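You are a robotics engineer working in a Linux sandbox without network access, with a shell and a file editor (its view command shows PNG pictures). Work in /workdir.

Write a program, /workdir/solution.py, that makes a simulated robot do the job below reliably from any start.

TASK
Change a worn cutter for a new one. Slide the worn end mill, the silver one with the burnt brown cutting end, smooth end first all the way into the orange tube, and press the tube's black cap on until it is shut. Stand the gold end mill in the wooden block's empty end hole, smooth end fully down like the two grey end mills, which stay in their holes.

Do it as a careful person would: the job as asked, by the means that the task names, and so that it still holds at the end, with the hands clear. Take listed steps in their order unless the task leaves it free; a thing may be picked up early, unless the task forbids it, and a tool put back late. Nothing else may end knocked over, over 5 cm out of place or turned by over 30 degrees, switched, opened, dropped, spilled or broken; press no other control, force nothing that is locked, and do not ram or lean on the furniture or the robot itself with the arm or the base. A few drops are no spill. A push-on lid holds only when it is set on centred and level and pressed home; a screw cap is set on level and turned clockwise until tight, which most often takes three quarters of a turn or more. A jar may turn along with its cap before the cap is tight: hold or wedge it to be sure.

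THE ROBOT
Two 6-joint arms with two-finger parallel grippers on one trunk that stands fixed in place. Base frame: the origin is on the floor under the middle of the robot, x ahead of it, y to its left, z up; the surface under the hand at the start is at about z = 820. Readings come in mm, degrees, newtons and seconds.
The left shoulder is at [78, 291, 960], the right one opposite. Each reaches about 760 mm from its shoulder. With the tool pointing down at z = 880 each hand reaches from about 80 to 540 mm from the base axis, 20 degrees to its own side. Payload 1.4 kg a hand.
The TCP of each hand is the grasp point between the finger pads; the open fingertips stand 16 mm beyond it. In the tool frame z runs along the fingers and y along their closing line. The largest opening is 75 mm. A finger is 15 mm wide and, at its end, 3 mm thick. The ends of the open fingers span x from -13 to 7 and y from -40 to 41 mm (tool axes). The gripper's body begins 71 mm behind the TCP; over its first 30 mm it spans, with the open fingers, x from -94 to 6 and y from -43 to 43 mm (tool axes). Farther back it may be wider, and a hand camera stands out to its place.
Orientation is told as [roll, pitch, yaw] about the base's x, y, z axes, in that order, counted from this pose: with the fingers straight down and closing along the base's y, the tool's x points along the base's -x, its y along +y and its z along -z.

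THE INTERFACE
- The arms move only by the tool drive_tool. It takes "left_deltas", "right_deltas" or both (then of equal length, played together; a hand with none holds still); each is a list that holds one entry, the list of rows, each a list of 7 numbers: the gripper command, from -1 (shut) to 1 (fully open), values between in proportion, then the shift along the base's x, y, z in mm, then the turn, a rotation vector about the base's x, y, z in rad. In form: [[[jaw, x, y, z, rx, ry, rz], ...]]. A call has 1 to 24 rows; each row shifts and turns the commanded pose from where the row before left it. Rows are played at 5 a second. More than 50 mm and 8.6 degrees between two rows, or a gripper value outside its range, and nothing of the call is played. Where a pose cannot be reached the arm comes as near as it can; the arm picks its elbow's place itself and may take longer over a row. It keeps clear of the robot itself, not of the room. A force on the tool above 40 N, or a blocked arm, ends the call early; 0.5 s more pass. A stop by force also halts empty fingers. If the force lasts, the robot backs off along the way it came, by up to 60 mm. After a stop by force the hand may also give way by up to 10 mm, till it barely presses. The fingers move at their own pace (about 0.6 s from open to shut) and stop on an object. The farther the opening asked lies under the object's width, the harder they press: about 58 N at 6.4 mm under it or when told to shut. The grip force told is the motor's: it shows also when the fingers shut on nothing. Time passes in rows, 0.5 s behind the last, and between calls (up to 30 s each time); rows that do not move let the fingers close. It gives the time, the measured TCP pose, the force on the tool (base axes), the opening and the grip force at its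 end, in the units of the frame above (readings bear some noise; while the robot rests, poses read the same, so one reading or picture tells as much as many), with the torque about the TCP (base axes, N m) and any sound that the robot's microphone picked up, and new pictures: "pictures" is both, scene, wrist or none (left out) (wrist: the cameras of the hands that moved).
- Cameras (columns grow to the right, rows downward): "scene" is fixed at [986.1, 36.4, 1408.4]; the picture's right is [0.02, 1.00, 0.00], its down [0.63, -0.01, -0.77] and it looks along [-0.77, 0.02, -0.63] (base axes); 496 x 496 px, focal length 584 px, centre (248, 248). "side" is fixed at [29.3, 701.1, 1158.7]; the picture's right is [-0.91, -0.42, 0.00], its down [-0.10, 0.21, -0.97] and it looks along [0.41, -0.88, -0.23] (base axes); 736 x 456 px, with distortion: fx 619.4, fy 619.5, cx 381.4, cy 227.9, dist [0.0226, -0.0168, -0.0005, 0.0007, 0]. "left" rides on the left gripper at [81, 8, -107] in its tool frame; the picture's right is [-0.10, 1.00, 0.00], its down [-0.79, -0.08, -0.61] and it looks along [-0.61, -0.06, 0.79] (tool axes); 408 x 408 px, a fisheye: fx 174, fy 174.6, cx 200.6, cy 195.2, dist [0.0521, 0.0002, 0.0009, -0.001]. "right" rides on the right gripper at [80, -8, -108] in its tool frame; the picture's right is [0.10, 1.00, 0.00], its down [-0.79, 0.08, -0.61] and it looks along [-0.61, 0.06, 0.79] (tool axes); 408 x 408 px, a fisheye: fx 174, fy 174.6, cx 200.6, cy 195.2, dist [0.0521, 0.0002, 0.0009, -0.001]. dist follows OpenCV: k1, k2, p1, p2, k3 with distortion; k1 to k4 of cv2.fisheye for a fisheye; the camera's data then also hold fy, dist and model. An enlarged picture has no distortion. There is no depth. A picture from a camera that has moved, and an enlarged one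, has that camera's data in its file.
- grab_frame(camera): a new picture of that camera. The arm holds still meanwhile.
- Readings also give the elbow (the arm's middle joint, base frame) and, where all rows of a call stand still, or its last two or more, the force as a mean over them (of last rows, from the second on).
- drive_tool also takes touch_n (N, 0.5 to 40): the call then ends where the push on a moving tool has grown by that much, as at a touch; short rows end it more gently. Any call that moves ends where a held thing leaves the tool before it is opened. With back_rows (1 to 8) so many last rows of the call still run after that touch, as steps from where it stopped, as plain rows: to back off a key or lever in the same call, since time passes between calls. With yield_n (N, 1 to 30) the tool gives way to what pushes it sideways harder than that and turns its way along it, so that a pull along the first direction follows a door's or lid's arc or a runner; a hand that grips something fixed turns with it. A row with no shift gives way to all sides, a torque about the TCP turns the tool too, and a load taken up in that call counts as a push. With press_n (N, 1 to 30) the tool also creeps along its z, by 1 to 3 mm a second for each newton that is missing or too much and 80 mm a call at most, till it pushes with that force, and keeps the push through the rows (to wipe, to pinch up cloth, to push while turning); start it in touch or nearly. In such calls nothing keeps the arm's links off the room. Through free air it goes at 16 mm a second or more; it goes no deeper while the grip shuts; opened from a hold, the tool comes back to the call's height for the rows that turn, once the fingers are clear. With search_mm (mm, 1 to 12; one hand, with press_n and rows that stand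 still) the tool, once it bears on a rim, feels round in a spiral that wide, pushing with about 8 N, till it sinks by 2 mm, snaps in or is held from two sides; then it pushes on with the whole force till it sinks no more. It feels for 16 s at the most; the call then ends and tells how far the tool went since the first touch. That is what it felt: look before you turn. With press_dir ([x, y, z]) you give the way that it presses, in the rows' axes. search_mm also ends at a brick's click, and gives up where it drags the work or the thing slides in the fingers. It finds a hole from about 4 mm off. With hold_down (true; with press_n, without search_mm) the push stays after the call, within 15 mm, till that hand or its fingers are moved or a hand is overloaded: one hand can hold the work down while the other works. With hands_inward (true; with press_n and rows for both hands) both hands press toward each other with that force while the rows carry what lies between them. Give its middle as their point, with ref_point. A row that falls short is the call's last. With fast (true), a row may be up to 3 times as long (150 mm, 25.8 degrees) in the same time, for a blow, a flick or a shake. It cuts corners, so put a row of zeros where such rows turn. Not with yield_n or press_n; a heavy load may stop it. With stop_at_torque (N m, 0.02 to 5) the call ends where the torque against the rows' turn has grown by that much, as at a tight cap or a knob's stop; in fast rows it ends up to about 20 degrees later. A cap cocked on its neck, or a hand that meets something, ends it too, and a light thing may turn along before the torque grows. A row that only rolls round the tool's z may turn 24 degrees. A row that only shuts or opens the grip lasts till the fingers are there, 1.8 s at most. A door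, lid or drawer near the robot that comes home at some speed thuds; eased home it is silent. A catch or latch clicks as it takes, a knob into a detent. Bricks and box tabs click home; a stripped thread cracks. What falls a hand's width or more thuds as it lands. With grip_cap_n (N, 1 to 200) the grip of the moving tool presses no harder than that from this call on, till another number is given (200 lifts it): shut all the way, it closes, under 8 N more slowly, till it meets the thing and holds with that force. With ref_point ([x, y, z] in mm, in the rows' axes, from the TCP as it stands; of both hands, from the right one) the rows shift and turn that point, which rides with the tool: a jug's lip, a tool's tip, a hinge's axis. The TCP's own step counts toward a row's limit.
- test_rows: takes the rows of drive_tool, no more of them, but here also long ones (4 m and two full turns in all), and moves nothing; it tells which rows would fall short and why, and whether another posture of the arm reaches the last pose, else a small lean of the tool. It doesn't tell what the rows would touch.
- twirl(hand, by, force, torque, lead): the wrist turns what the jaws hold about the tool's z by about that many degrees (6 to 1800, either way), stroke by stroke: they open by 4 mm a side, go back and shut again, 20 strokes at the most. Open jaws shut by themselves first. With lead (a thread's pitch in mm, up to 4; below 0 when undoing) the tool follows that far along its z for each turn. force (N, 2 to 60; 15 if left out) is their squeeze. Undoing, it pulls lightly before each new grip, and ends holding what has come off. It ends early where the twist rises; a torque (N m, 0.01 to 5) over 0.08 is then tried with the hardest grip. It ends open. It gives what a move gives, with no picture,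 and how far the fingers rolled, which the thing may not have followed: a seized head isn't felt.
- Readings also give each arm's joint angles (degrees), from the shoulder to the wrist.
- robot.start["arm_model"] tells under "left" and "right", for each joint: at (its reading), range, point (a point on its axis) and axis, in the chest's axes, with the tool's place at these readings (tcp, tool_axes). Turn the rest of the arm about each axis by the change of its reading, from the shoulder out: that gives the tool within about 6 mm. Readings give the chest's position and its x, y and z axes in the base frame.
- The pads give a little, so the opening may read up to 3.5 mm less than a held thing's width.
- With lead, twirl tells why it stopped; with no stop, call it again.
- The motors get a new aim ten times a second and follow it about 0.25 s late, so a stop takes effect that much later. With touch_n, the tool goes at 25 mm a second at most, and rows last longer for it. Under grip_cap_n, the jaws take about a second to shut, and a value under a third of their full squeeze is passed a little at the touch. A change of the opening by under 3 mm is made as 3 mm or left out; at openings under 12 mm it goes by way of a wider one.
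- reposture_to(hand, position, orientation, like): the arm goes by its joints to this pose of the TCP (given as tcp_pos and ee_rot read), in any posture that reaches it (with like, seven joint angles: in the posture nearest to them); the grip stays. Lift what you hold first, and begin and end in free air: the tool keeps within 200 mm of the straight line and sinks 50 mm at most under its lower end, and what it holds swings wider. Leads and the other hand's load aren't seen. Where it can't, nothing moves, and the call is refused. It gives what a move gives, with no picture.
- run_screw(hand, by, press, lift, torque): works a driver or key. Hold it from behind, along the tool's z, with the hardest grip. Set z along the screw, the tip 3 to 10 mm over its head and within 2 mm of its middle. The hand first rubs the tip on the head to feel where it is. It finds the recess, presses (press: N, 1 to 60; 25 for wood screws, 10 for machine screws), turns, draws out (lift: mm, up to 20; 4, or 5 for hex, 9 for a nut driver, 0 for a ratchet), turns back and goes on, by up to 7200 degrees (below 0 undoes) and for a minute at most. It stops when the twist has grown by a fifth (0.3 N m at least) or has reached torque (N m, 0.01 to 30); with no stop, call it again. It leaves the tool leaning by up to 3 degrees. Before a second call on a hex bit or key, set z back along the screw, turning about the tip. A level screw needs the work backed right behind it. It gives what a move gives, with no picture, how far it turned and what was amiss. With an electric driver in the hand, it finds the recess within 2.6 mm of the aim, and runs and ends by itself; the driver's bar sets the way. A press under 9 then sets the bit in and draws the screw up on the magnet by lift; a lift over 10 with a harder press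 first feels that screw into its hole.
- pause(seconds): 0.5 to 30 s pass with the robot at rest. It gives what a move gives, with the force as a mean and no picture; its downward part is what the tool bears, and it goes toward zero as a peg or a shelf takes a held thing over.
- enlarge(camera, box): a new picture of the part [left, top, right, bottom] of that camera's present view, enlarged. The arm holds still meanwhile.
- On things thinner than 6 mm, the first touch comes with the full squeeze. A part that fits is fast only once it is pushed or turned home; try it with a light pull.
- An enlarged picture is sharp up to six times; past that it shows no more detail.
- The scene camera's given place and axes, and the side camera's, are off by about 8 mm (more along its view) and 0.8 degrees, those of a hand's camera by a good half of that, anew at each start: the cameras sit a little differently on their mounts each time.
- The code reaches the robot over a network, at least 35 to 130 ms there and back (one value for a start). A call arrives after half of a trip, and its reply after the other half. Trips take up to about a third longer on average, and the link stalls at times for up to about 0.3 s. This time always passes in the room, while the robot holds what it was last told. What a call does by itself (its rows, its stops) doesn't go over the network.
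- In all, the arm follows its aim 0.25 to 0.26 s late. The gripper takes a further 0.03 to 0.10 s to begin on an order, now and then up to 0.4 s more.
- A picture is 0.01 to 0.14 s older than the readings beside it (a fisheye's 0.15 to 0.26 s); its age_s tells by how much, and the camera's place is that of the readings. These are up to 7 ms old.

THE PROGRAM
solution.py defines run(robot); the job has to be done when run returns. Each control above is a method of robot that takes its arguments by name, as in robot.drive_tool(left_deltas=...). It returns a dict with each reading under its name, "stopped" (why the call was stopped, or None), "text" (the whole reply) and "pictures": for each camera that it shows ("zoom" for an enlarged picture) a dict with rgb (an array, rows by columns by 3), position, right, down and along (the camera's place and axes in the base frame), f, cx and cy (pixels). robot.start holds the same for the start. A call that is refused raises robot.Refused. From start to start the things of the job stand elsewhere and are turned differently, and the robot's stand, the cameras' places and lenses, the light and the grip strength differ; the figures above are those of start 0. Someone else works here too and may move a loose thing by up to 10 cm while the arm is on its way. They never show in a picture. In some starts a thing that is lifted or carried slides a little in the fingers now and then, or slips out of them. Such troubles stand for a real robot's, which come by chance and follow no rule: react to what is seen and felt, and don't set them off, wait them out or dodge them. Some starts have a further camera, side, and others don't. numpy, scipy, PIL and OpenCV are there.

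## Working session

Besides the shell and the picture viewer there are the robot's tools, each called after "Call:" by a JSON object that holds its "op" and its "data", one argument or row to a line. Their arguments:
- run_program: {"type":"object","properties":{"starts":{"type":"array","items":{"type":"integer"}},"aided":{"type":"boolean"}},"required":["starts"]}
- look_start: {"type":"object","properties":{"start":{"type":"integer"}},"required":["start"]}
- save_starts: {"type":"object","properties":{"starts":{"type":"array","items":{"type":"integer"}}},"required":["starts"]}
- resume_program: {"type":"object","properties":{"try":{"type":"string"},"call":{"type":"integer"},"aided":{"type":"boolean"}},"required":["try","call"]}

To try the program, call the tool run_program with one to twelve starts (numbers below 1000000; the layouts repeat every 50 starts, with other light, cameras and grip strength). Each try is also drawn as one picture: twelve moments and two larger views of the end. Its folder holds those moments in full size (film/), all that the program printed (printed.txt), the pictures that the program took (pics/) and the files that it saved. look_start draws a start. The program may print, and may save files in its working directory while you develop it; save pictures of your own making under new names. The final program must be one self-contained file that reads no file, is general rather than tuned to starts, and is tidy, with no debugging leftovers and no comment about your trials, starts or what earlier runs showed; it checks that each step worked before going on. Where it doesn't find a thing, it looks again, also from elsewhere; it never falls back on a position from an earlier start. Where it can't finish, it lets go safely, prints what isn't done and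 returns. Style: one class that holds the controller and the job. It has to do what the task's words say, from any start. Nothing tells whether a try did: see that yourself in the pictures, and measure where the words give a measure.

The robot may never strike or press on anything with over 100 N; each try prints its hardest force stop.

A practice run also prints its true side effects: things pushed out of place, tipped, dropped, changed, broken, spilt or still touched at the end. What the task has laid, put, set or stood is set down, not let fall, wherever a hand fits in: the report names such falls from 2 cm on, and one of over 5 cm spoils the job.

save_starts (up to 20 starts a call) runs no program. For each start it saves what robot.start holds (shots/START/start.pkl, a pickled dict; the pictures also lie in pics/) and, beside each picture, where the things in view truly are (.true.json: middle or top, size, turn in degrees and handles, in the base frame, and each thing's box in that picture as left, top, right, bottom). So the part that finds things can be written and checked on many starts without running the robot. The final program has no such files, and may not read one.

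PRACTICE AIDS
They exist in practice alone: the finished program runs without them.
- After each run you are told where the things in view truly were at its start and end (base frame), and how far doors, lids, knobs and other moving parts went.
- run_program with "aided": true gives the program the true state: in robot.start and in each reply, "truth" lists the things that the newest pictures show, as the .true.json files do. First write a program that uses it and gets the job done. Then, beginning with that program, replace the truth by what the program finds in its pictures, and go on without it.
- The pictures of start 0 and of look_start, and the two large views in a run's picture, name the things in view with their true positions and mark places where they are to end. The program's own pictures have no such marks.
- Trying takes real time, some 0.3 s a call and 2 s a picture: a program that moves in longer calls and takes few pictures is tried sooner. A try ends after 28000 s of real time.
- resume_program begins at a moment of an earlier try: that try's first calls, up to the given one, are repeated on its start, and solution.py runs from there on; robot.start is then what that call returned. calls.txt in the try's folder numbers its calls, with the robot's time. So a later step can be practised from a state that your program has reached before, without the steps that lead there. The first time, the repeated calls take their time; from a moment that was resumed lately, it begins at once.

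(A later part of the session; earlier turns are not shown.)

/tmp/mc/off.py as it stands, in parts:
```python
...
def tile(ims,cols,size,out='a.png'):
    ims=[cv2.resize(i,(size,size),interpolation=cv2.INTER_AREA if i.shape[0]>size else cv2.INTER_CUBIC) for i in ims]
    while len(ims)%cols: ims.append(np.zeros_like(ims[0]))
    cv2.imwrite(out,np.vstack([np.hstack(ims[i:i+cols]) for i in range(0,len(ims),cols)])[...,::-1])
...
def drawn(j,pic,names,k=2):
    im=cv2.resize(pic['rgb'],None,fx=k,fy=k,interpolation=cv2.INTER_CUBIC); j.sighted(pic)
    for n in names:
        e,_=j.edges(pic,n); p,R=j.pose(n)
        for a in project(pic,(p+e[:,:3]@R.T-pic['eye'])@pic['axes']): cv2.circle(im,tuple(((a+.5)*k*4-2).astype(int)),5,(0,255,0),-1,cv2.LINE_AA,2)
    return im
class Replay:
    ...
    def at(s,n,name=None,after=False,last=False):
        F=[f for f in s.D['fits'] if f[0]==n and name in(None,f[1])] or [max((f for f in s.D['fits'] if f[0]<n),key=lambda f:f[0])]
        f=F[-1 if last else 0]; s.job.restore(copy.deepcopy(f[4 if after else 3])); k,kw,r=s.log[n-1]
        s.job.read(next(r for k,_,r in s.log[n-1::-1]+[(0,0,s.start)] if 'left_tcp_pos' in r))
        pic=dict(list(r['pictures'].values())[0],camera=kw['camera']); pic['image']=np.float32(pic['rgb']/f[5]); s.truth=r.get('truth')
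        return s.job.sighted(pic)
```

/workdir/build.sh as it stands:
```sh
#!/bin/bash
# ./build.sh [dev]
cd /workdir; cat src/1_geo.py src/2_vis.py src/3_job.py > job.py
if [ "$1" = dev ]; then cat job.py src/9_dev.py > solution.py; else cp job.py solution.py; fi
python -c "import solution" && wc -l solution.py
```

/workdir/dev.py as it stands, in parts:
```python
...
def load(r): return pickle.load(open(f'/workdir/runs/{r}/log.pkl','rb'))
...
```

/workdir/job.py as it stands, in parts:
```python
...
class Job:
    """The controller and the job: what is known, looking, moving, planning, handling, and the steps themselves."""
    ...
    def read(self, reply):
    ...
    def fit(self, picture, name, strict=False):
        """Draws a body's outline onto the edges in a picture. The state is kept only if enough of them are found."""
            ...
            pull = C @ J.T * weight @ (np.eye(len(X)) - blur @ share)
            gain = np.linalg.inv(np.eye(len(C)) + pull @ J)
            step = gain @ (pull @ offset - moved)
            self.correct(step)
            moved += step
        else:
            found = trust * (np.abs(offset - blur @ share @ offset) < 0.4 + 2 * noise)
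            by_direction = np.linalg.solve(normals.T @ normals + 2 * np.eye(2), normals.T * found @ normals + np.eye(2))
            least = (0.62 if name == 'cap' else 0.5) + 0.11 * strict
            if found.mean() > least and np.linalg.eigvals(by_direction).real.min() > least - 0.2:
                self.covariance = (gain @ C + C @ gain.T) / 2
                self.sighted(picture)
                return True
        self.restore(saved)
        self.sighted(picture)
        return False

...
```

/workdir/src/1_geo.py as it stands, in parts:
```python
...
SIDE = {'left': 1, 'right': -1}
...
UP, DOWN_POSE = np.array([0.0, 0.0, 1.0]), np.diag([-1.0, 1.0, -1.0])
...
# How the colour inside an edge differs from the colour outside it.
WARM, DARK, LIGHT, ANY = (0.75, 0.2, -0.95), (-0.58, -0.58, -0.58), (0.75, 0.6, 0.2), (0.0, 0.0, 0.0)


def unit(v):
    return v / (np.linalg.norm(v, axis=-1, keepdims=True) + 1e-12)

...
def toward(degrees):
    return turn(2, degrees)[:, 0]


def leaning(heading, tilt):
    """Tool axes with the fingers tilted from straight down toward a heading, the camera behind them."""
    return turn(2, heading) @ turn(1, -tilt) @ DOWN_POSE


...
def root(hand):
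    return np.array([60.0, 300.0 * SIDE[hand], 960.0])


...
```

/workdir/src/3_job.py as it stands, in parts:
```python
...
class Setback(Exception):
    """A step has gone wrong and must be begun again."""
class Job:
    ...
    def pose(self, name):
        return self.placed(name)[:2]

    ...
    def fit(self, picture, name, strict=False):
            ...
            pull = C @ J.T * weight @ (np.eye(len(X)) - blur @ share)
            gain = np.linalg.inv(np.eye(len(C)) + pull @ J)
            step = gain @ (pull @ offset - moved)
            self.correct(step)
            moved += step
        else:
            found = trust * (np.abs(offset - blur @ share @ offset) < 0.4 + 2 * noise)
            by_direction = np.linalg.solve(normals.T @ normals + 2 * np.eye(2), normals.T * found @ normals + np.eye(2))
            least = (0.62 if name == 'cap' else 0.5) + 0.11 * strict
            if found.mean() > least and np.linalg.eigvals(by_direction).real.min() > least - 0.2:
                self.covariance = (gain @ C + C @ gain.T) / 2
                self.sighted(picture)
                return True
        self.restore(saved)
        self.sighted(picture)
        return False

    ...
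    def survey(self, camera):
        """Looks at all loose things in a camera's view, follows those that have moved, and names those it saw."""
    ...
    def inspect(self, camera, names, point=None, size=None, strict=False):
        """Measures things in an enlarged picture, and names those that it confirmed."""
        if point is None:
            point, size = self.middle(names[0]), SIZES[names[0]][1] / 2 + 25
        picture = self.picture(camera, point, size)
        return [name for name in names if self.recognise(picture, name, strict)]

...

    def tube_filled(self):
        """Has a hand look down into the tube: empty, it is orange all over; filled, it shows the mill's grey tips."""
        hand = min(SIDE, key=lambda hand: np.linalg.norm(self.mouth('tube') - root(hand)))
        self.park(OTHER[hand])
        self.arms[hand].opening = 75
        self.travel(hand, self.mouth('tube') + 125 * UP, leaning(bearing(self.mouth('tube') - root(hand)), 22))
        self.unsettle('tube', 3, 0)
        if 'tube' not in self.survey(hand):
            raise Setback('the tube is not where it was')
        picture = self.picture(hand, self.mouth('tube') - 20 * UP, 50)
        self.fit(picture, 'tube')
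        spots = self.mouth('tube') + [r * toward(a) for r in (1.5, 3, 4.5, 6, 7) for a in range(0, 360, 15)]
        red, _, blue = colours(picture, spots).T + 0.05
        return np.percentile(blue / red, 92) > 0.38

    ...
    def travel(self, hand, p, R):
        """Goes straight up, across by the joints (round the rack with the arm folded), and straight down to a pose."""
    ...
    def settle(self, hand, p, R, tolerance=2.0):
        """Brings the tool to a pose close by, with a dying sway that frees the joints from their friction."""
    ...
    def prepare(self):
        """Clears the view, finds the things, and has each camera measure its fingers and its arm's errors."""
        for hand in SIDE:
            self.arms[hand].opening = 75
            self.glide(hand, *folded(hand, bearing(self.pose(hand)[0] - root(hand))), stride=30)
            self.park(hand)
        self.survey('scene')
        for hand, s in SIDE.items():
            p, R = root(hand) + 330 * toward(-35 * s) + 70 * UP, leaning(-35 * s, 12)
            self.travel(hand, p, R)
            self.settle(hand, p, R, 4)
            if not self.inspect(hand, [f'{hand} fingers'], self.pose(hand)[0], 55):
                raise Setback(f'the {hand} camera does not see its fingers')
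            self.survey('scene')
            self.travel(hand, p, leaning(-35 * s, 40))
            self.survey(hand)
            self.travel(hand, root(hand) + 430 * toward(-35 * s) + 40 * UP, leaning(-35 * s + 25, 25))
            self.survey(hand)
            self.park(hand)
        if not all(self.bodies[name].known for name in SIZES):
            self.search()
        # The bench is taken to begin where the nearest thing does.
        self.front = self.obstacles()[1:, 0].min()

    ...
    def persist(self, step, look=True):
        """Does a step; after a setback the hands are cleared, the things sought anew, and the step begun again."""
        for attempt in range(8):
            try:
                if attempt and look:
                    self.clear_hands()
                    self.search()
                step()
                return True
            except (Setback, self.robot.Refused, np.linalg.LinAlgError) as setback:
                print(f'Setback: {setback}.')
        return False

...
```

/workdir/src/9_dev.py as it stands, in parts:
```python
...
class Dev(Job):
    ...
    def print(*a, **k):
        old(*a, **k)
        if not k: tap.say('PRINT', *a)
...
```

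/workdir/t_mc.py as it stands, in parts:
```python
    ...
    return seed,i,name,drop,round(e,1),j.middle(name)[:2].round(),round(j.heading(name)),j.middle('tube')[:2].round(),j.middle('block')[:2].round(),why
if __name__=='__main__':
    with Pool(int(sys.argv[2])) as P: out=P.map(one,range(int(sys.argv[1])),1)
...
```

```bash
cd /workdir && grep -vE "glide|settle|WATCH" runs/040_start285/trace.txt | sed -E 's/ +/ /g' | cut -c1-170 | head -120
```

```text
[10 17s] adopt scene cap True [560. 0. 829.] -> [352.1 -6.8 829. ] 0
[11 17s] inspect scene cap[352.3 -7. 829. ]
[11 17s] adopt scene tube True [560. 0. 866.] -> [ 431.2 -127.4 866. ] 0
[12 17s] inspect scene tube[ 431.7 -130.2 866. ]
[12 17s] TURN block
[12 17s] adopt scene block True [560. 0. 838.] -> [611.4 94.9 838. ] 278
[13 17s] inspect scene block[617.2 101.6 838. ] cert 1.84
[13 17s] adopt scene gold True [560. 0. 826.] -> [456.1 129.2 826. ] 1
[14 17s] TURN gold
[14 17s] inspect scene gold[454.8 130.1 826. ] cert 0.54
[14 17s] adopt scene worn True [560. 0. 826.] -> [341. 82.2 826. ] 189
[15 17s] inspect scene worn[340.6 77.9 826. ]
[15 17s] survey scene cap[357.5 -12.4 829. ] tube[ 435.3 -134.8 866. ] block[618. 101.2 838. ] gold[455.4 129.2 826. ] worn[340.6 77.9 826. ]
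[19 30s] inspect left 
[20 30s] survey scene cap[358.2 -15.3 829. ] tube[ 436.7 -137.5 866. ] block[618.5 99.7 838. ] gold[455.5 127.1 826. ] worn[340.9 75.1 826. ]
[22 34s] survey left cap[358.4 0.7 829. ] tube[ 435.6 -122.3 866. ] block[619.6 112.6 838. ] gold[457.1 142. 826. ] worn[342. 91.4 826. ]
[24 38s] survey left cap[359.7 0.5 829. ] tube[ 437.1 -122.6 866. ] block[620.6 112. 838. ] gold[458. 141.2 826. ] worn[343. 90.6 826. ]
[30 55s] fit FAILED right right fingers 78
[30 55s] inspect right 
[30 55s] PRINT Setback: the right camera does not see its fingers.
[30 55s] CLEAR
[33 61s] survey scene cap[359.3 0.3 829. ] tube[ 436.8 -122.6 866. ] block[620.2 112.1 838. ] gold[457.6 141.3 826. ] worn[342.6 90.7 826. ]
[36 64s] survey scene cap[359.2 0.2 829. ] tube[ 436.8 -122.7 866. ] block[620.2 112. 838. ] gold[457.6 141.2 826. ] worn[342.6 90.6 826. ]
[40 75s] inspect left 
[41 75s] survey scene cap[359.1 -0. 829. ] tube[ 436.7 -122.9 866. ] block[620.1 111.9 838. ] gold[457.5 141.1 826. ] worn[342.4 90.4 826. ]
[43 79s] survey left cap[359.9 0.4 829. ] tube[ 437.5 -122.5 866. ] block[621. 112.4 838. ] gold[458.5 141.9 826. ] worn[343.4 91.1 826. ]
[45 83s] survey left cap[360.3 0.7 829. ] tube[ 437.9 -122.4 866. ] block[621.4 112.3 838. ] gold[458.6 141.8 826. ] worn[343.6 90.9 826. ]
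[51 100s] inspect right 
[52 100s] survey scene cap[360.2 0.6 829. ] tube[ 437.8 -122.3 866. ] block[621.3 112.3 838. ] gold[458.6 141.8 826. ] worn[343.5 90.9 826. ]
[54 104s] survey right cap[361.6 0.6 829. ] tube[ 440. -122. 866.] block[622.6 113. 838. ] gold[459.8 142.2 826. ] worn[344.8 91. 826. ]
[56 108s] survey right cap[365.9 4.6 829. ] tube[ 445.6 -117.4 866. ] block[626.5 118.4 838. ] gold[463.4 146.6 826. ] worn[348.6 94.9 826. ]
[58 114s] PICK worn l 42 180 12 0 e15.2
[61 122s] survey scene cap[366.2 4.6 829. ] tube[ 445.5 -117.3 866. ] block[626.5 118.7 838. ] gold[463.5 146.7 826. ] worn[348.7 94.9 826. ]
[62 122s] survey left cap[366.3 4.9 829. ] tube[ 445.5 -117.2 866. ] block[626.7 118.7 838. ] worn[348.9 94.9 826. ]
[65 128s] inspect left worn[348.7 94.7 826. ]
[67 131s] inspect left worn[348.2 94.5 826. ]
[69 135s] picked True 11.0
[69 135s] LAY [478.8 84.7 826. ] 166
[77 148s] survey left cap[365.1 6.1 829. ] tube[ 444.4 -116.1 866. ] block[625.1 120. 838. ] gold[462.1 147.9 826. ] worn[438.2 94.8 826. ]
[77 148s] PICK worn r 80 0 -30 0 e15.2
[84 172s] survey scene cap[365. 6.1 829. ] tube[ 444.2 -116. 866. ] block[624.9 120.3 838. ] gold[461.9 148.1 826. ] worn[438. 94.8 826. ]
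[85 172s] fit FAILED right tube 88
[85 172s] survey right cap[366.6 10.9 829. ] tube[ 445.3 -112.6 866. ] block[626.9 123.6 838. ] gold[464.3 152.7 826. ] worn[440. 99.4 826. ]
[88 178s] inspect right worn[439. 99.9 826. ]
[90 181s] inspect right worn[439.4 100.1 826. ]
[92 185s] picked True 10.5
[99 202s] survey scene cap[366.5 10.6 829. ] tube[ 445. -112.3 866. ] block[626.7 123.7 838. ] gold[464.1 152.5 826. ]
[100 202s] survey left cap[366.3 10.5 829. ] tube[ 445. -112.3 866. ]
[101 202s] survey right tube[ 445.7 -111. 866. ] block[627.5 125.2 838. ] gold[464.6 153.9 826. ]
[102 202s] fit FAILED right worn 67
[102 202s] fit FAILED right worn 67
[102 202s] PRINT Setback: the worn has shifted in the fingers.
[102 202s] CLEAR
[106 212s] survey scene cap[367.2 11.8 829. ] tube[ 445.7 -110.9 866. ] block[627.4 125.3 838. ] gold[464.6 153.8 826. ]
[106 212s] LAY [ 463. -180.8 826. ] 150
[109 220s] survey scene cap[367.2 11.7 829. ] tube[ 445.7 -110.8 866. ] block[627.2 125.3 838. ] gold[464.6 153.8 826. ]
[110 220s] survey right cap[366.4 11.4 829. ] tube[ 445.3 -110.7 866. ] block[626.5 124.2 838. ] gold[463.8 152.8 826. ]
[113 228s] ['stopped in row 5 (right hand): the held thing left the tool; the commanded pose is now the measured one']
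[113 228s] PRINT Setback: the fingers have lost the worn.
[113 228s] CLEAR
[119 240s] survey scene cap[366.4 11.2 829. ] tube[ 445.2 -110.9 866. ] block[626.4 124.2 838. ] gold[463.8 152.9 826. ]
[121 245s] adopt right worn True [ 431.3 -159.2 826. ] -> [ 420. -177.4 826. ] 150
[122 245s] inspect right worn[ 420.9 -174.4 826. ]
[122 245s] survey right cap[366.1 11.4 829. ] tube[ 445.2 -110.8 866. ] block[626.6 124. 838. ] gold[463.8 152.9 826. ] worn[ 420.9 -174.4 826. ]
[123 245s] FILLED False 0.16 elev 62
[128 260s] survey left cap[366.1 11.5 829. ] tube[ 444.7 -109.8 866. ] block[626.4 124.4 838. ] gold[463.7 153.1 826. ] worn[ 420.5 -173.7 826. ]
[128 260s] PICK worn r 78 180 34 0 e11.4
[133 273s] survey scene cap[366.3 11.3 829. ] tube[ 445.1 -110.4 866.1] block[626.5 124.5 838. ] gold[463.8 153.1 826. ] worn[ 421. -174.1 826. ]
[134 273s] survey right tube[ 444.1 -109. 866. ] block[626.6 124.7 838. ] worn[ 420. -172.9 826. ]
[137 279s] fit FAILED right worn 72
[137 279s] inspect right 
[139 282s] adopt scene worn True [ 420.1 -173.1 826. ] -> [ 329.5 -213.1 826. ] 154
[140 282s] inspect scene worn[ 329.3 -211.7 826. ]
[140 282s] survey scene cap[366. 12.4 829. ] tube[ 444.4 -109.3 866. ] block[626.5 124.9 838. ] gold[463.8 154. 826. ] worn[ 329.3 -211.7 826. ]
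[140 282s] picked False 26.0
[140 282s] PICK worn r 72 0 -20 0 e12.3
[143 293s] survey scene cap[366. 12.5 829. ] tube[ 444.4 -109.6 866. ] block[626.5 125. 838. ] gold[463.9 154. 826. ] worn[ 329.3 -211.8 826. ]
[144 293s] survey right cap[366. 12.2 829. ] tube[ 444.6 -109.4 866.1] gold[463.7 153.5 826. ] worn[ 329.1 -212.3 826. ]
[147 299s] inspect right worn[ 329.6 -212.8 826. ]
[149 301s] inspect right worn[ 329.5 -213. 826. ]
[151 305s] ['stopped in row 3 (right hand): the held thing left the tool; the commanded pose is now the measured one']
[151 305s] PRINT Setback: the fingers have lost the worn.
[151 305s] CLEAR
[157 316s] adopt scene worn True [ 330.9 -217. 826. ] -> [ 337.1 -214.3 826. ] 152
[158 316s] inspect scene worn[ 336.8 -213.2 826. ]
[158 316s] survey scene cap[366. 12.1 829. ] tube[ 444.5 -109.7 866.1] block[626.3 124.7 838. ] gold[463.7 153.6 826. ] worn[ 336.8 -213.2 826. ]
[158 316s] PICK worn r 42 180 34 0 e15.2
[160 322s] survey scene cap[366. 12.1 829. ] tube[ 444.5 -110. 866.1] block[626.2 124.7 838. ] gold[463.7 153.6 826. ] worn[ 336.8 -213.2 826. ]
[161 322s] survey right tube[ 444.3 -108.5 866.1] block[626.6 125.2 838. ] worn[ 336.3 -212.4 826. ]
[164 328s] inspect right worn[ 336.2 -213.4 826. ]
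[166 331s] inspect right worn[ 336.1 -213.6 826. ]
[168 335s] picked True 10.8
[168 335s] LAY [ 483. -128.2 826. ] -106
[176 351s] survey right cap[365.3 12.8 829. ] tube[ 444.2 -108.6 866.1] block[626. 125.2 838. ] worn[ 470.9 -173.6 826. ]
[176 351s] PICK worn r 80 0 -30 0 e15.2
[179 362s] survey scene cap[365.4 12.7 829. ] tube[ 444.1 -109. 866.1] block[626. 125.3 838. ] gold[463.3 154.4 826. ] worn[ 470.9 -173.2 826. ]
[180 362s] survey right cap[366.2 13.5 829. ] tube[ 445.3 -107.9 866.1] worn[ 472. -172.6 826. ]
[183 368s] inspect right worn[ 470.9 -171. 826. ]
[185 370s] inspect right worn[ 470.2 -170.9 826. ]
[187 374s] PRINT Setback: the fingers did not get the worn.
[187 374s] CLEAR
[192 384s] survey scene cap[366.5 13.6 829. ] tube[ 445.6 -108. 866.1] block[626.8 126.7 838. ] gold[464.2 155.5 826. ] worn[ 470. -170.7 826. ]
[192 384s] PICK worn r 80 0 -30 0 e15.2
[195 392s] survey scene cap[366.6 13.6 829. ] tube[ 445.5 -108.3 866.1] block[626.8 126.7 838. ] gold[464.2 155.5 826. ] worn[ 470.1 -170.4 826. ]
[196 392s] survey right cap[367. 14. 829.] tube[ 446.3 -107.4 866.1] worn[ 470.6 -169.9 826. ]
[199 398s] inspect right worn[ 469.3 -169. 826. ]
[201 400s] inspect right worn[ 468.5 -168.7 826. ]
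[203 404s] PRINT Setback: the fingers did not get the worn.
[203 404s] CLEAR
[208 414s] survey scene cap[367.3 14.2 829. ] tube[ 446.4 -107.5 866.1] block[627.4 127.7 838. ] gold[464.8 156.2 826. ] worn[ 468.9 -168.8 826. ]
[208 414s] PICK worn r 80 0 -30 0 e15.2
[211 422s] survey scene cap[367.3 14.2 829. ] tube[ 446.3 -107.7 866.1] block[627.4 127.7 838. ] gold[464.8 156.2 826. ] worn[ 469. -168.4 826. ]
[212 422s] survey right cap[367.5 14.4 829. ] tube[ 446.9 -107. 866.1] worn[ 469.4 -167.9 826. ]
[215 428s] inspect right worn[ 468.3 -167.2 826. ]
[217 430s] inspect right worn[ 467.6 -167.1 826. ]
[219 434s] PRINT Setback: the fingers did not get the worn.
[219 434s] CLEAR
[224 444s] fit FAILED scene worn 72
[224 444s] survey scene cap[367.6 14.4 829. ] tube[ 446.8 -107.2 866.1] block[627.7 128.1 838. ] gold[465.1 156.5 826. ] worn[ 465.2 -164.7 826. ]
[224 444s] PICK worn r 80 0 -30 0 e15.2
```

View /workdir/runs/040_start285/film.png

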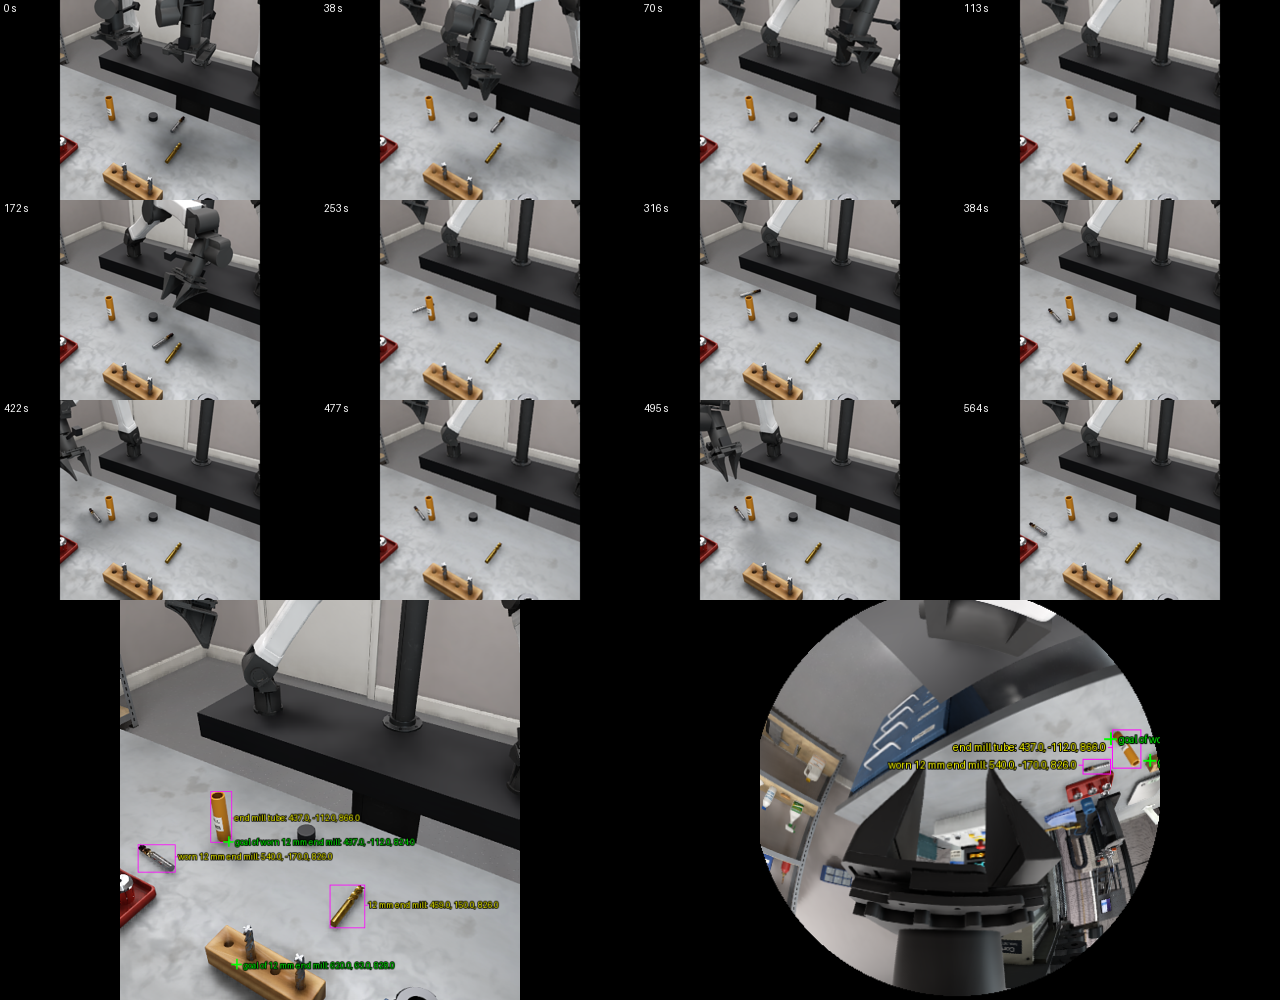

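```bash
cd /workdir && export OMP_NUM_THREADS=1 && tail -1 runs/040_start285/trace.txt | sed -E 's/ +/ /g' && cat > t_w.py <<'E'
from off import *
R=Replay('040_start285'); ims=[]
for n,name in ((30,'right fingers'),(51,'right fingers'),(19,'left fingers')):
    for after in (False,True):
        pic=R.at(n,name,after); ims.append(drawn(R.job,pic,[name],1.5 and 2))
        j=R.job; h=name.split()[0]; print(n,after,'cam',j.bodies[h+' camera'].p.round(2).tolist(),Rotation.from_matrix(j.bodies[h+' camera'].R).as_euler('xyz',degrees=True).round(2).tolist(),'w',j.arms[h].width)
tile([ims[i] for i in (0,3,5)],3,560)
E
python t_w.py; grep -n "def finger_outline" -A22 src/2_vis.py
```

```text
[290 564s] END errors [-1.5 0.6 -1. 1.2 -0.1 2.8 -0. 0. 0. 0. 0. -0. ] [ 1.3 0.7 0.1 -3.6 0.8 -1.3 -0. -0. -0. -0. 0. 0. ]
30 False cam [79.53, -7.45, -107.72] [-37.63, -0.01, 84.4] w 75.0
30 True cam [79.53, -7.45, -107.72] [-37.63, -0.01, 84.4] w 75.0
51 False cam [79.53, -7.45, -107.72] [-37.63, -0.01, 84.4] w 75.0
51 True cam [74.84, -11.77, -109.45] [-37.82, -0.09, 84.47] w 75.0
19 False cam [79.6, 8.09, -106.89] [-37.62, -0.04, 95.62] w 75.0
19 True cam [77.25, 7.49, -106.77] [-37.65, 0.04, 95.59] w 75.0
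88:def finger_outline(width):
89-    """The edges of the open fingers as their own camera sees them."""
90-    parts = []
91-    for s in (-1, 1):
92-        y = s * width / 2
93-        parts += [straight((7, y + s * 2.9, 15), (7, y + s * 7.4, -10), (0, s, 0), 14, DARK),
94-                  straight((7, y + s * 8.4, -13), (7, y + s * 16.5, -34), (0, s, 0), 8, DARK, 0.3),
95-                  straight((7, y + s * 1.0, 16), (7, y + s * 2.2, 16), (0, 0, 1), 3, DARK),
96-                  straight((4, y, 15.8), (-4, y, 15.8), (0, -s, 1), 6, DARK),
97-                  straight((-6.5, y, 15), (-25, y, -7), (0, -s, 0), 12, DARK)]
98-    return np.vstack(parts)
99-
100-
101-def find_edges(image, uv, normals, contrast, reach):
102-    """The offsets in pixels of the six clearest edges along each normal, and how clear they are (0 to 1).
103-
104-    A clear edge has the expected contrast and a calm picture just outside it."""
105-    steps = np.arange(-2 * int(reach) - 4, 2 * int(reach) + 15) / 2
106-    along = normals[:, ::-1] * [-1, 1]
107-    profile = sum(sample(image, (uv + k * along)[:, None] + steps[:, None] * normals[:, None])
108-                  for k in (-1, 0, 1)) / 3
109-    change = profile[:, :-3] - profile[:, 3:]
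110-    size = np.linalg.norm(change, axis=2)
```

View /workdir/a.png

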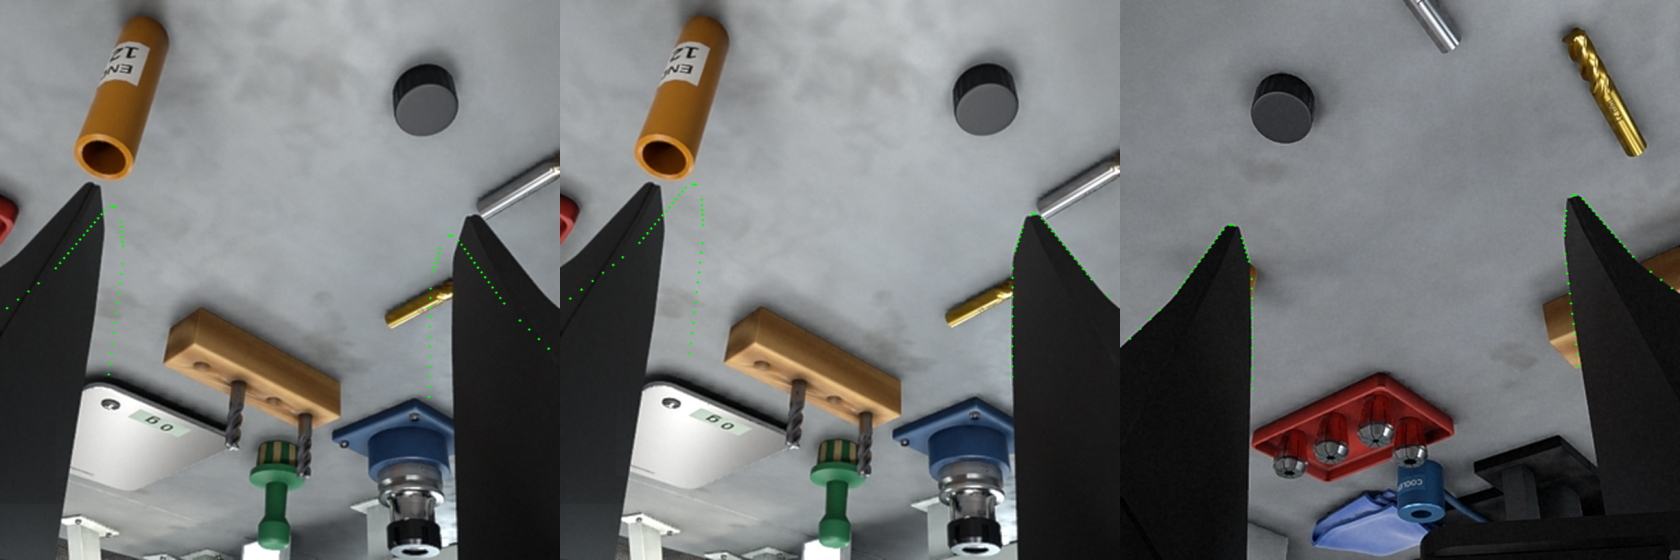

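```bash
cd /workdir && export OMP_NUM_THREADS=1 && du -sh runs | cut -f1 && ls runs/*/log.pkl | wc -l && cat > t_fcol.py <<'E'
from off import *
out=[]
for f in sorted(glob.glob('runs/*/log.pkl')):
    run=f.split('/')[1]
    try:
        D=pickle.load(open(f,'rb'))
    except Exception as e: continue
    if 'fits' not in D: continue
    g={kw['camera']:r for k,kw,r in D['log'][:3] if k=='grab_frame'}
    if len(g)<3: continue
    for ft in D['fits']:
        if ft[1].endswith('fingers') and len(ft)>5:
            k,kw,r=D['log'][ft[0]-1]
            rd=next(r for k,_,r in D['log'][ft[0]-1::-1] if 'left_tcp_pos' in r)
            out.append(dict(run=run,name=ft[1],ok=ft[2],start={k:v for k,v in D['start'].items() if k!='pictures'},g=g,pic=list(r['pictures'].values())[0],rd={k:v for k,v in rd.items() if k!='pictures'},white=ft[5]))
pickle.dump(out,open('fingers.pkl','wb')); print(len(out),sum(not o['ok'] for o in out))
E
time python t_fcol.py; sed -n 125,160p src/2_vis.py
```

```text
16G
124
212 1

    Gives each edge's offset, its clearness, and how far it lies from that shift."""
    random = np.random.default_rng(0)
    worth = np.float32(0.8 * ramp(clear, 0.15, 0.4) + 0.3 * clear)
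    mixes = np.zeros((1, modes.shape[1]))
    for spread in (1.3, 0.5, 0.25, 0.12, 0.05):
        varied = mixes[np.arange(500) % len(mixes)] + spread * random.normal(size=(500, mixes.shape[1]))
        mixes = np.vstack([mixes, varied])
        misses = np.float32(offsets - (mixes @ modes.T)[..., None])
        width = np.float32(np.hypot(tolerance, 0.2 * spread * np.linalg.norm(modes, axis=1)))[:, None]
        merit = worth / (1 + (misses / width) ** 2 / 2) ** 2
        order = np.argsort(0.4 * (mixes ** 2).sum(1) - merit.max(2).sum(1))
        mixes = mixes[order[:25]]
    chosen = np.arange(len(offsets)), merit[order[0]].argmax(1)
    return offsets[chosen], clear[chosen], misses[order[0]][chosen]


def likeness(image, kind):
    """For each pixel: how much it looks like a thing's foot, like its head, and unlike what lies round it."""
    red, green, blue = np.moveaxis(image + 0.02, 2, 0)
    warmth, yellow, light, colour = 1 - blue / red, green / red, image.max(2), np.ptp(image, axis=2)
    clutter = np.maximum(ramp(light, 0.7, 0.4), ramp(colour / (light + 0.1), 0.15, 0.35))
    if kind == 'tube':
        foot = head = around = ramp(warmth, 0.45, 0.75) * ramp(yellow, 0.35, 0.48) * ramp(yellow, 0.8, 0.7)
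    elif kind == 'gold':
        foot = head = ramp(warmth, 0.15, 0.45) * ramp(yellow, 0.62, 0.74)
        around = np.maximum(head, 0.7 * clutter)
    elif kind == 'block':
        foot = head = around = ramp(warmth, 0.15, 0.35) * ramp(warmth, 0.9, 0.78) * ramp(yellow, 0.45, 0.55)
    elif kind == 'cap':
        foot = head = ramp(light, 0.85, 0.5) * ramp(colour, 0.2, 0.08)
        around = clutter
    else:
        table = cv2.medianBlur(np.uint8(np.clip(light * 128, 0, 255)), 41) / np.float32(128)
        foot = ramp(cv2.blur(np.abs(light - table), (3, 3)), 0.03, 0.15) * ramp(np.abs(warmth), 0.4, 0.2)
        head = ramp(light / (table + 0.01), 0.85, 0.55) * ramp(warmth, 0.0, 0.25) * ramp(red - green, 0.45, 0.25)
real	0m14.297s
user	0m10.596s
sys	0m2.500s
```

```bash
cd /workdir && export OMP_NUM_THREADS=1 && cat > t_f2.py <<'E'
import re,pickle,sys,types,numpy as np
from multiprocessing import Pool
src=open('job.py').read().replace("            least = (","            self.found = found.mean(), np.linalg.eigvals(by_direction).real.min()\n            least = (")
J=types.ModuleType('J'); exec(src,J.__dict__)
O=pickle.load(open('fingers.pkl','rb'))
class Rb:
    def __init__(s,o): s.start=o['start']; s.o=o
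    def grab_frame(s,camera): return s.o['g'][camera]
def one(a):
    i,shift=a; o=O[i]; j=J.Job(Rb(o)); j.read(o['rd']); h=o['name'].split()[0]
    pic=dict(o['pic'],camera=h); pic['image']=np.float32(pic['rgb']/o['white'])
    c=j.bodies[h+' camera']; p0,R0=c.p.copy(),c.R.copy(); c.p=p0+shift*R0[:,2]; j.found=(0,0)
    ok=j.fit(pic,o['name']); return ok,*j.found,*((c.p-p0)@R0)
if __name__=='__main__':
    np.set_printoptions(precision=2,suppress=True,linewidth=200)
    with Pool(2) as P: A=np.array(P.map(one,[(i,0) for i in range(len(O))]))
    print('ok',A[:,0].sum(),'found pct',np.percentile(A[:,1],[0,1,2,5,25,50,100]),'dir',np.percentile(A[:,2],[0,1,2,5,25,50,100]))
    print('offset std',A[:,3:].std(0),'mean',A[:,3:].mean(0),'max',np.abs(A[:,3:]).max(0))
    for i in np.argsort(A[:,1])[:8]:
        print(O[i]['run'],O[i]['name'],A[i]); 
        if A[i,1]<0.8:
            for s in (7,-7,14,-14,21): print('    ',s,np.array(one((i,s))))
E
time python t_f2.py
```

```text
ok 211.0 found pct [0.48 0.55 0.79 0.85 0.92 0.95 1.  ] dir [0.31 0.39 0.64 0.74 0.86 0.91 0.96]
offset std [2.69 2.6  5.44] mean [ 0.24 -0.11  0.03] max [ 8.21  8.94 17.43]
040_start285 right fingers [0.   0.48 0.31 0.   0.   0.  ]
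     7 [ 1.    0.93  0.87 -0.38  1.95 16.87]
     -7 [ 0.    0.49  0.26  0.   -0.   -7.  ]
     14 [ 1.    0.93  0.87 -0.49  1.88 16.97]
     -14 [  0.     0.46   0.27  -0.     0.   -14.  ]
     21 [ 1.    0.87  0.78 -0.65  1.81 17.1 ]
040_start285 right fingers [ 1.    0.5   0.34 -4.76  4.42  1.23]
     7 [ 1.    0.91  0.86 -0.35  1.96 16.85]
     -7 [ 0.    0.47  0.28  0.   -0.   -7.  ]
     14 [ 1.    0.9   0.84 -0.51  1.88 16.99]
     -14 [  0.     0.46   0.22  -0.     0.   -14.  ]
     21 [ 1.    0.97  0.94 -0.42  2.04 16.72]
034_start72 right fingers [ 1.    0.52  0.36 -2.    0.27  2.18]
     7 [ 1.    0.97  0.94  1.12 -0.78 14.2 ]
     -7 [ 1.    0.52  0.37 -1.97  0.43  2.  ]
     14 [ 1.    0.94  0.91  1.04 -0.73 14.1 ]
     -14 [  0.     0.49   0.3   -0.     0.   -14.  ]
     21 [ 1.    0.97  0.94  1.1  -0.82 14.24]
032_start24 left fingers [ 1.    0.77  0.6   2.47 -1.19 -3.59]
     7 [ 1.    0.88  0.78  2.52 -1.13 -4.12]
     -7 [ 1.    0.82  0.71  2.29 -1.12 -3.76]
     14 [ 1.    0.88  0.77  2.46 -1.25 -4.02]
     -14 [ 1.    0.82  0.71  2.17 -1.11 -3.87]
     21 [ 0.    0.47  0.3  -0.    0.   21.  ]
035_start105 left fingers [ 1.    0.78  0.62  0.04  4.48 -3.38]
     7 [ 1.    0.78  0.63  0.11  4.4  -3.38]
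     -7 [ 1.    0.84  0.7  -0.05  4.65 -3.83]
     14 [ 1.    0.76  0.58  0.2   4.36 -3.21]
     -14 [ 1.    0.84  0.71 -0.03  4.71 -3.88]
     21 [ 1.    0.51  0.46  5.21  2.46 17.33]
037_start270 right fingers [ 1.    0.83  0.74 -1.15 -1.78 10.46]
026_start11 left fingers [ 1.    0.83  0.79  6.38 -0.41  1.48]
020_start3 right fingers [ 1.    0.83  0.72  0.73 -1.19 11.24]
real	0m10.601s
user	0m16.824s
sys	0m1.567s
```

```bash
cd /workdir && export OMP_NUM_THREADS=1 && python - <<'E'
s=open('src/3_job.py').read()
def rep(a,b):
    global s
    assert s.count(a)==1,(a,s.count(a)); s=s.replace(a,b)
rep("least = (0.62 if name == 'cap' else 0.5) + 0.11 * strict","least = PROOF[name] + 0.11 * strict")
rep('''    def tube_filled(self):
''','''    def calibrate(self, hand):
        """Measures how a hand's camera sits on its mount, from the outline of the open fingers over the bench."""
        camera, heading = self.bodies[f'{hand} camera'], -35 * SIDE[hand]
        mount = camera.p
        for out, tilt in ((330, 12), (380, 5), (290, 20)):
            p, R = root(hand) + out * toward(heading) + 70 * UP, leaning(heading, tilt)
            self.travel(hand, p, R)
            self.settle(hand, p, R, 4)
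            picture = self.picture(hand, self.pose(hand)[0], 55)
            # The camera's place is least sure along its view.
            for shift in (0, 8, -8, 16, -16):
                camera.p = mount + shift * camera.R[:, 2]
                if self.fit(picture, f'{hand} fingers'):
                    return
            camera.p = mount
        raise Setback(f'the {hand} camera does not see its fingers')

    def tube_filled(self):
''')
rep('''            p, R = root(hand) + 330 * toward(-35 * s) + 70 * UP, leaning(-35 * s, 12)
            self.travel(hand, p, R)
            self.settle(hand, p, R, 4)
            if not self.inspect(hand, [f'{hand} fingers'], self.pose(hand)[0], 55):
                raise Setback(f'the {hand} camera does not see its fingers')
            self.survey('scene')
            self.travel(hand, p, leaning(-35 * s, 40))
            self.survey(hand)
            self.travel(hand, root(hand) + 430 * toward(-35 * s) + 40 * UP, leaning(-35 * s + 25, 25))
            self.survey(hand)
''','''            self.calibrate(hand)
            self.survey('scene')
            for out, height, off, tilt in ((330, 70, 0, 40), (430, 40, 25, 25)):
                self.travel(hand, root(hand) + out * toward(-35 * s) + height * UP, leaning(off - 35 * s, tilt))
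                self.survey(hand)
''')
rep("for attempt in range(8):","for attempt in range(10):")
open('src/3_job.py','w').write(s)
s=open('src/1_geo.py').read()
rep('''WARM, DARK, LIGHT, ANY = (0.75, 0.2, -0.95), (-0.58, -0.58, -0.58), (0.75, 0.6, 0.2), (0.0, 0.0, 0.0)
''','''WARM, DARK, LIGHT, ANY = (0.75, 0.2, -0.95), (-0.58, -0.58, -0.58), (0.75, 0.6, 0.2), (0.0, 0.0, 0.0)

# The share of a body's outline that has to be found in a picture.
PROOF = {'worn': 0.5, 'gold': 0.5, 'tube': 0.5, 'block': 0.5, 'cap': 0.62, 'left fingers': 0.7, 'right fingers': 0.7}
''')
open('src/1_geo.py','w').write(s)
E
./build.sh dev; cat > t_f3.py <<'E'
from t_f2 import *
def multi(a):
    i,true=a; o=O[i]; j=J.Job(Rb(o)); j.read(o['rd']); h=o['name'].split()[0]
    pic=dict(o['pic'],camera=h); pic['image']=np.float32(pic['rgb']/o['white'])
    c=j.bodies[h+' camera']; p0,R0=c.p.copy(),c.R.copy()
    for k,shift in enumerate((0,8,-8,16,-16)):
        c.p=p0+true@R0.T+shift*R0[:,2]
        if j.fit(pic,o['name']): return k,*((c.p-p0)@R0)
    return -1,0,0,0
if __name__=='__main__':
    np.set_printoptions(precision=2,suppress=True,linewidth=200)
    with Pool(2) as P:
        A=np.array(P.map(multi,[(i,np.zeros(3)) for i in range(len(O))])); print(np.unique(A[:,0],return_counts=True))
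        r=np.random.default_rng(0)
        B=np.array(P.map(multi,[(i,A[i,1:]+r.normal(size=3)*[4,4,10]) for i in range(len(O))])); print('wider errors',np.unique(B[:,0],return_counts=True))
        d=np.linalg.norm(B[:,1:]-A[:,1:],axis=1)[B[:,0]>=0]; print(np.percentile(d,[50,90,99,100]))
E
python t_f3.py
```

```text
1772 solution.py
(array([0., 1.]), array([209,   3]))
wider errors (array([-1.,  0.,  1.,  2.,  3.]), array([  2, 189,  10,   6,   5]))
[0.36 0.82 1.36 2.19]
```

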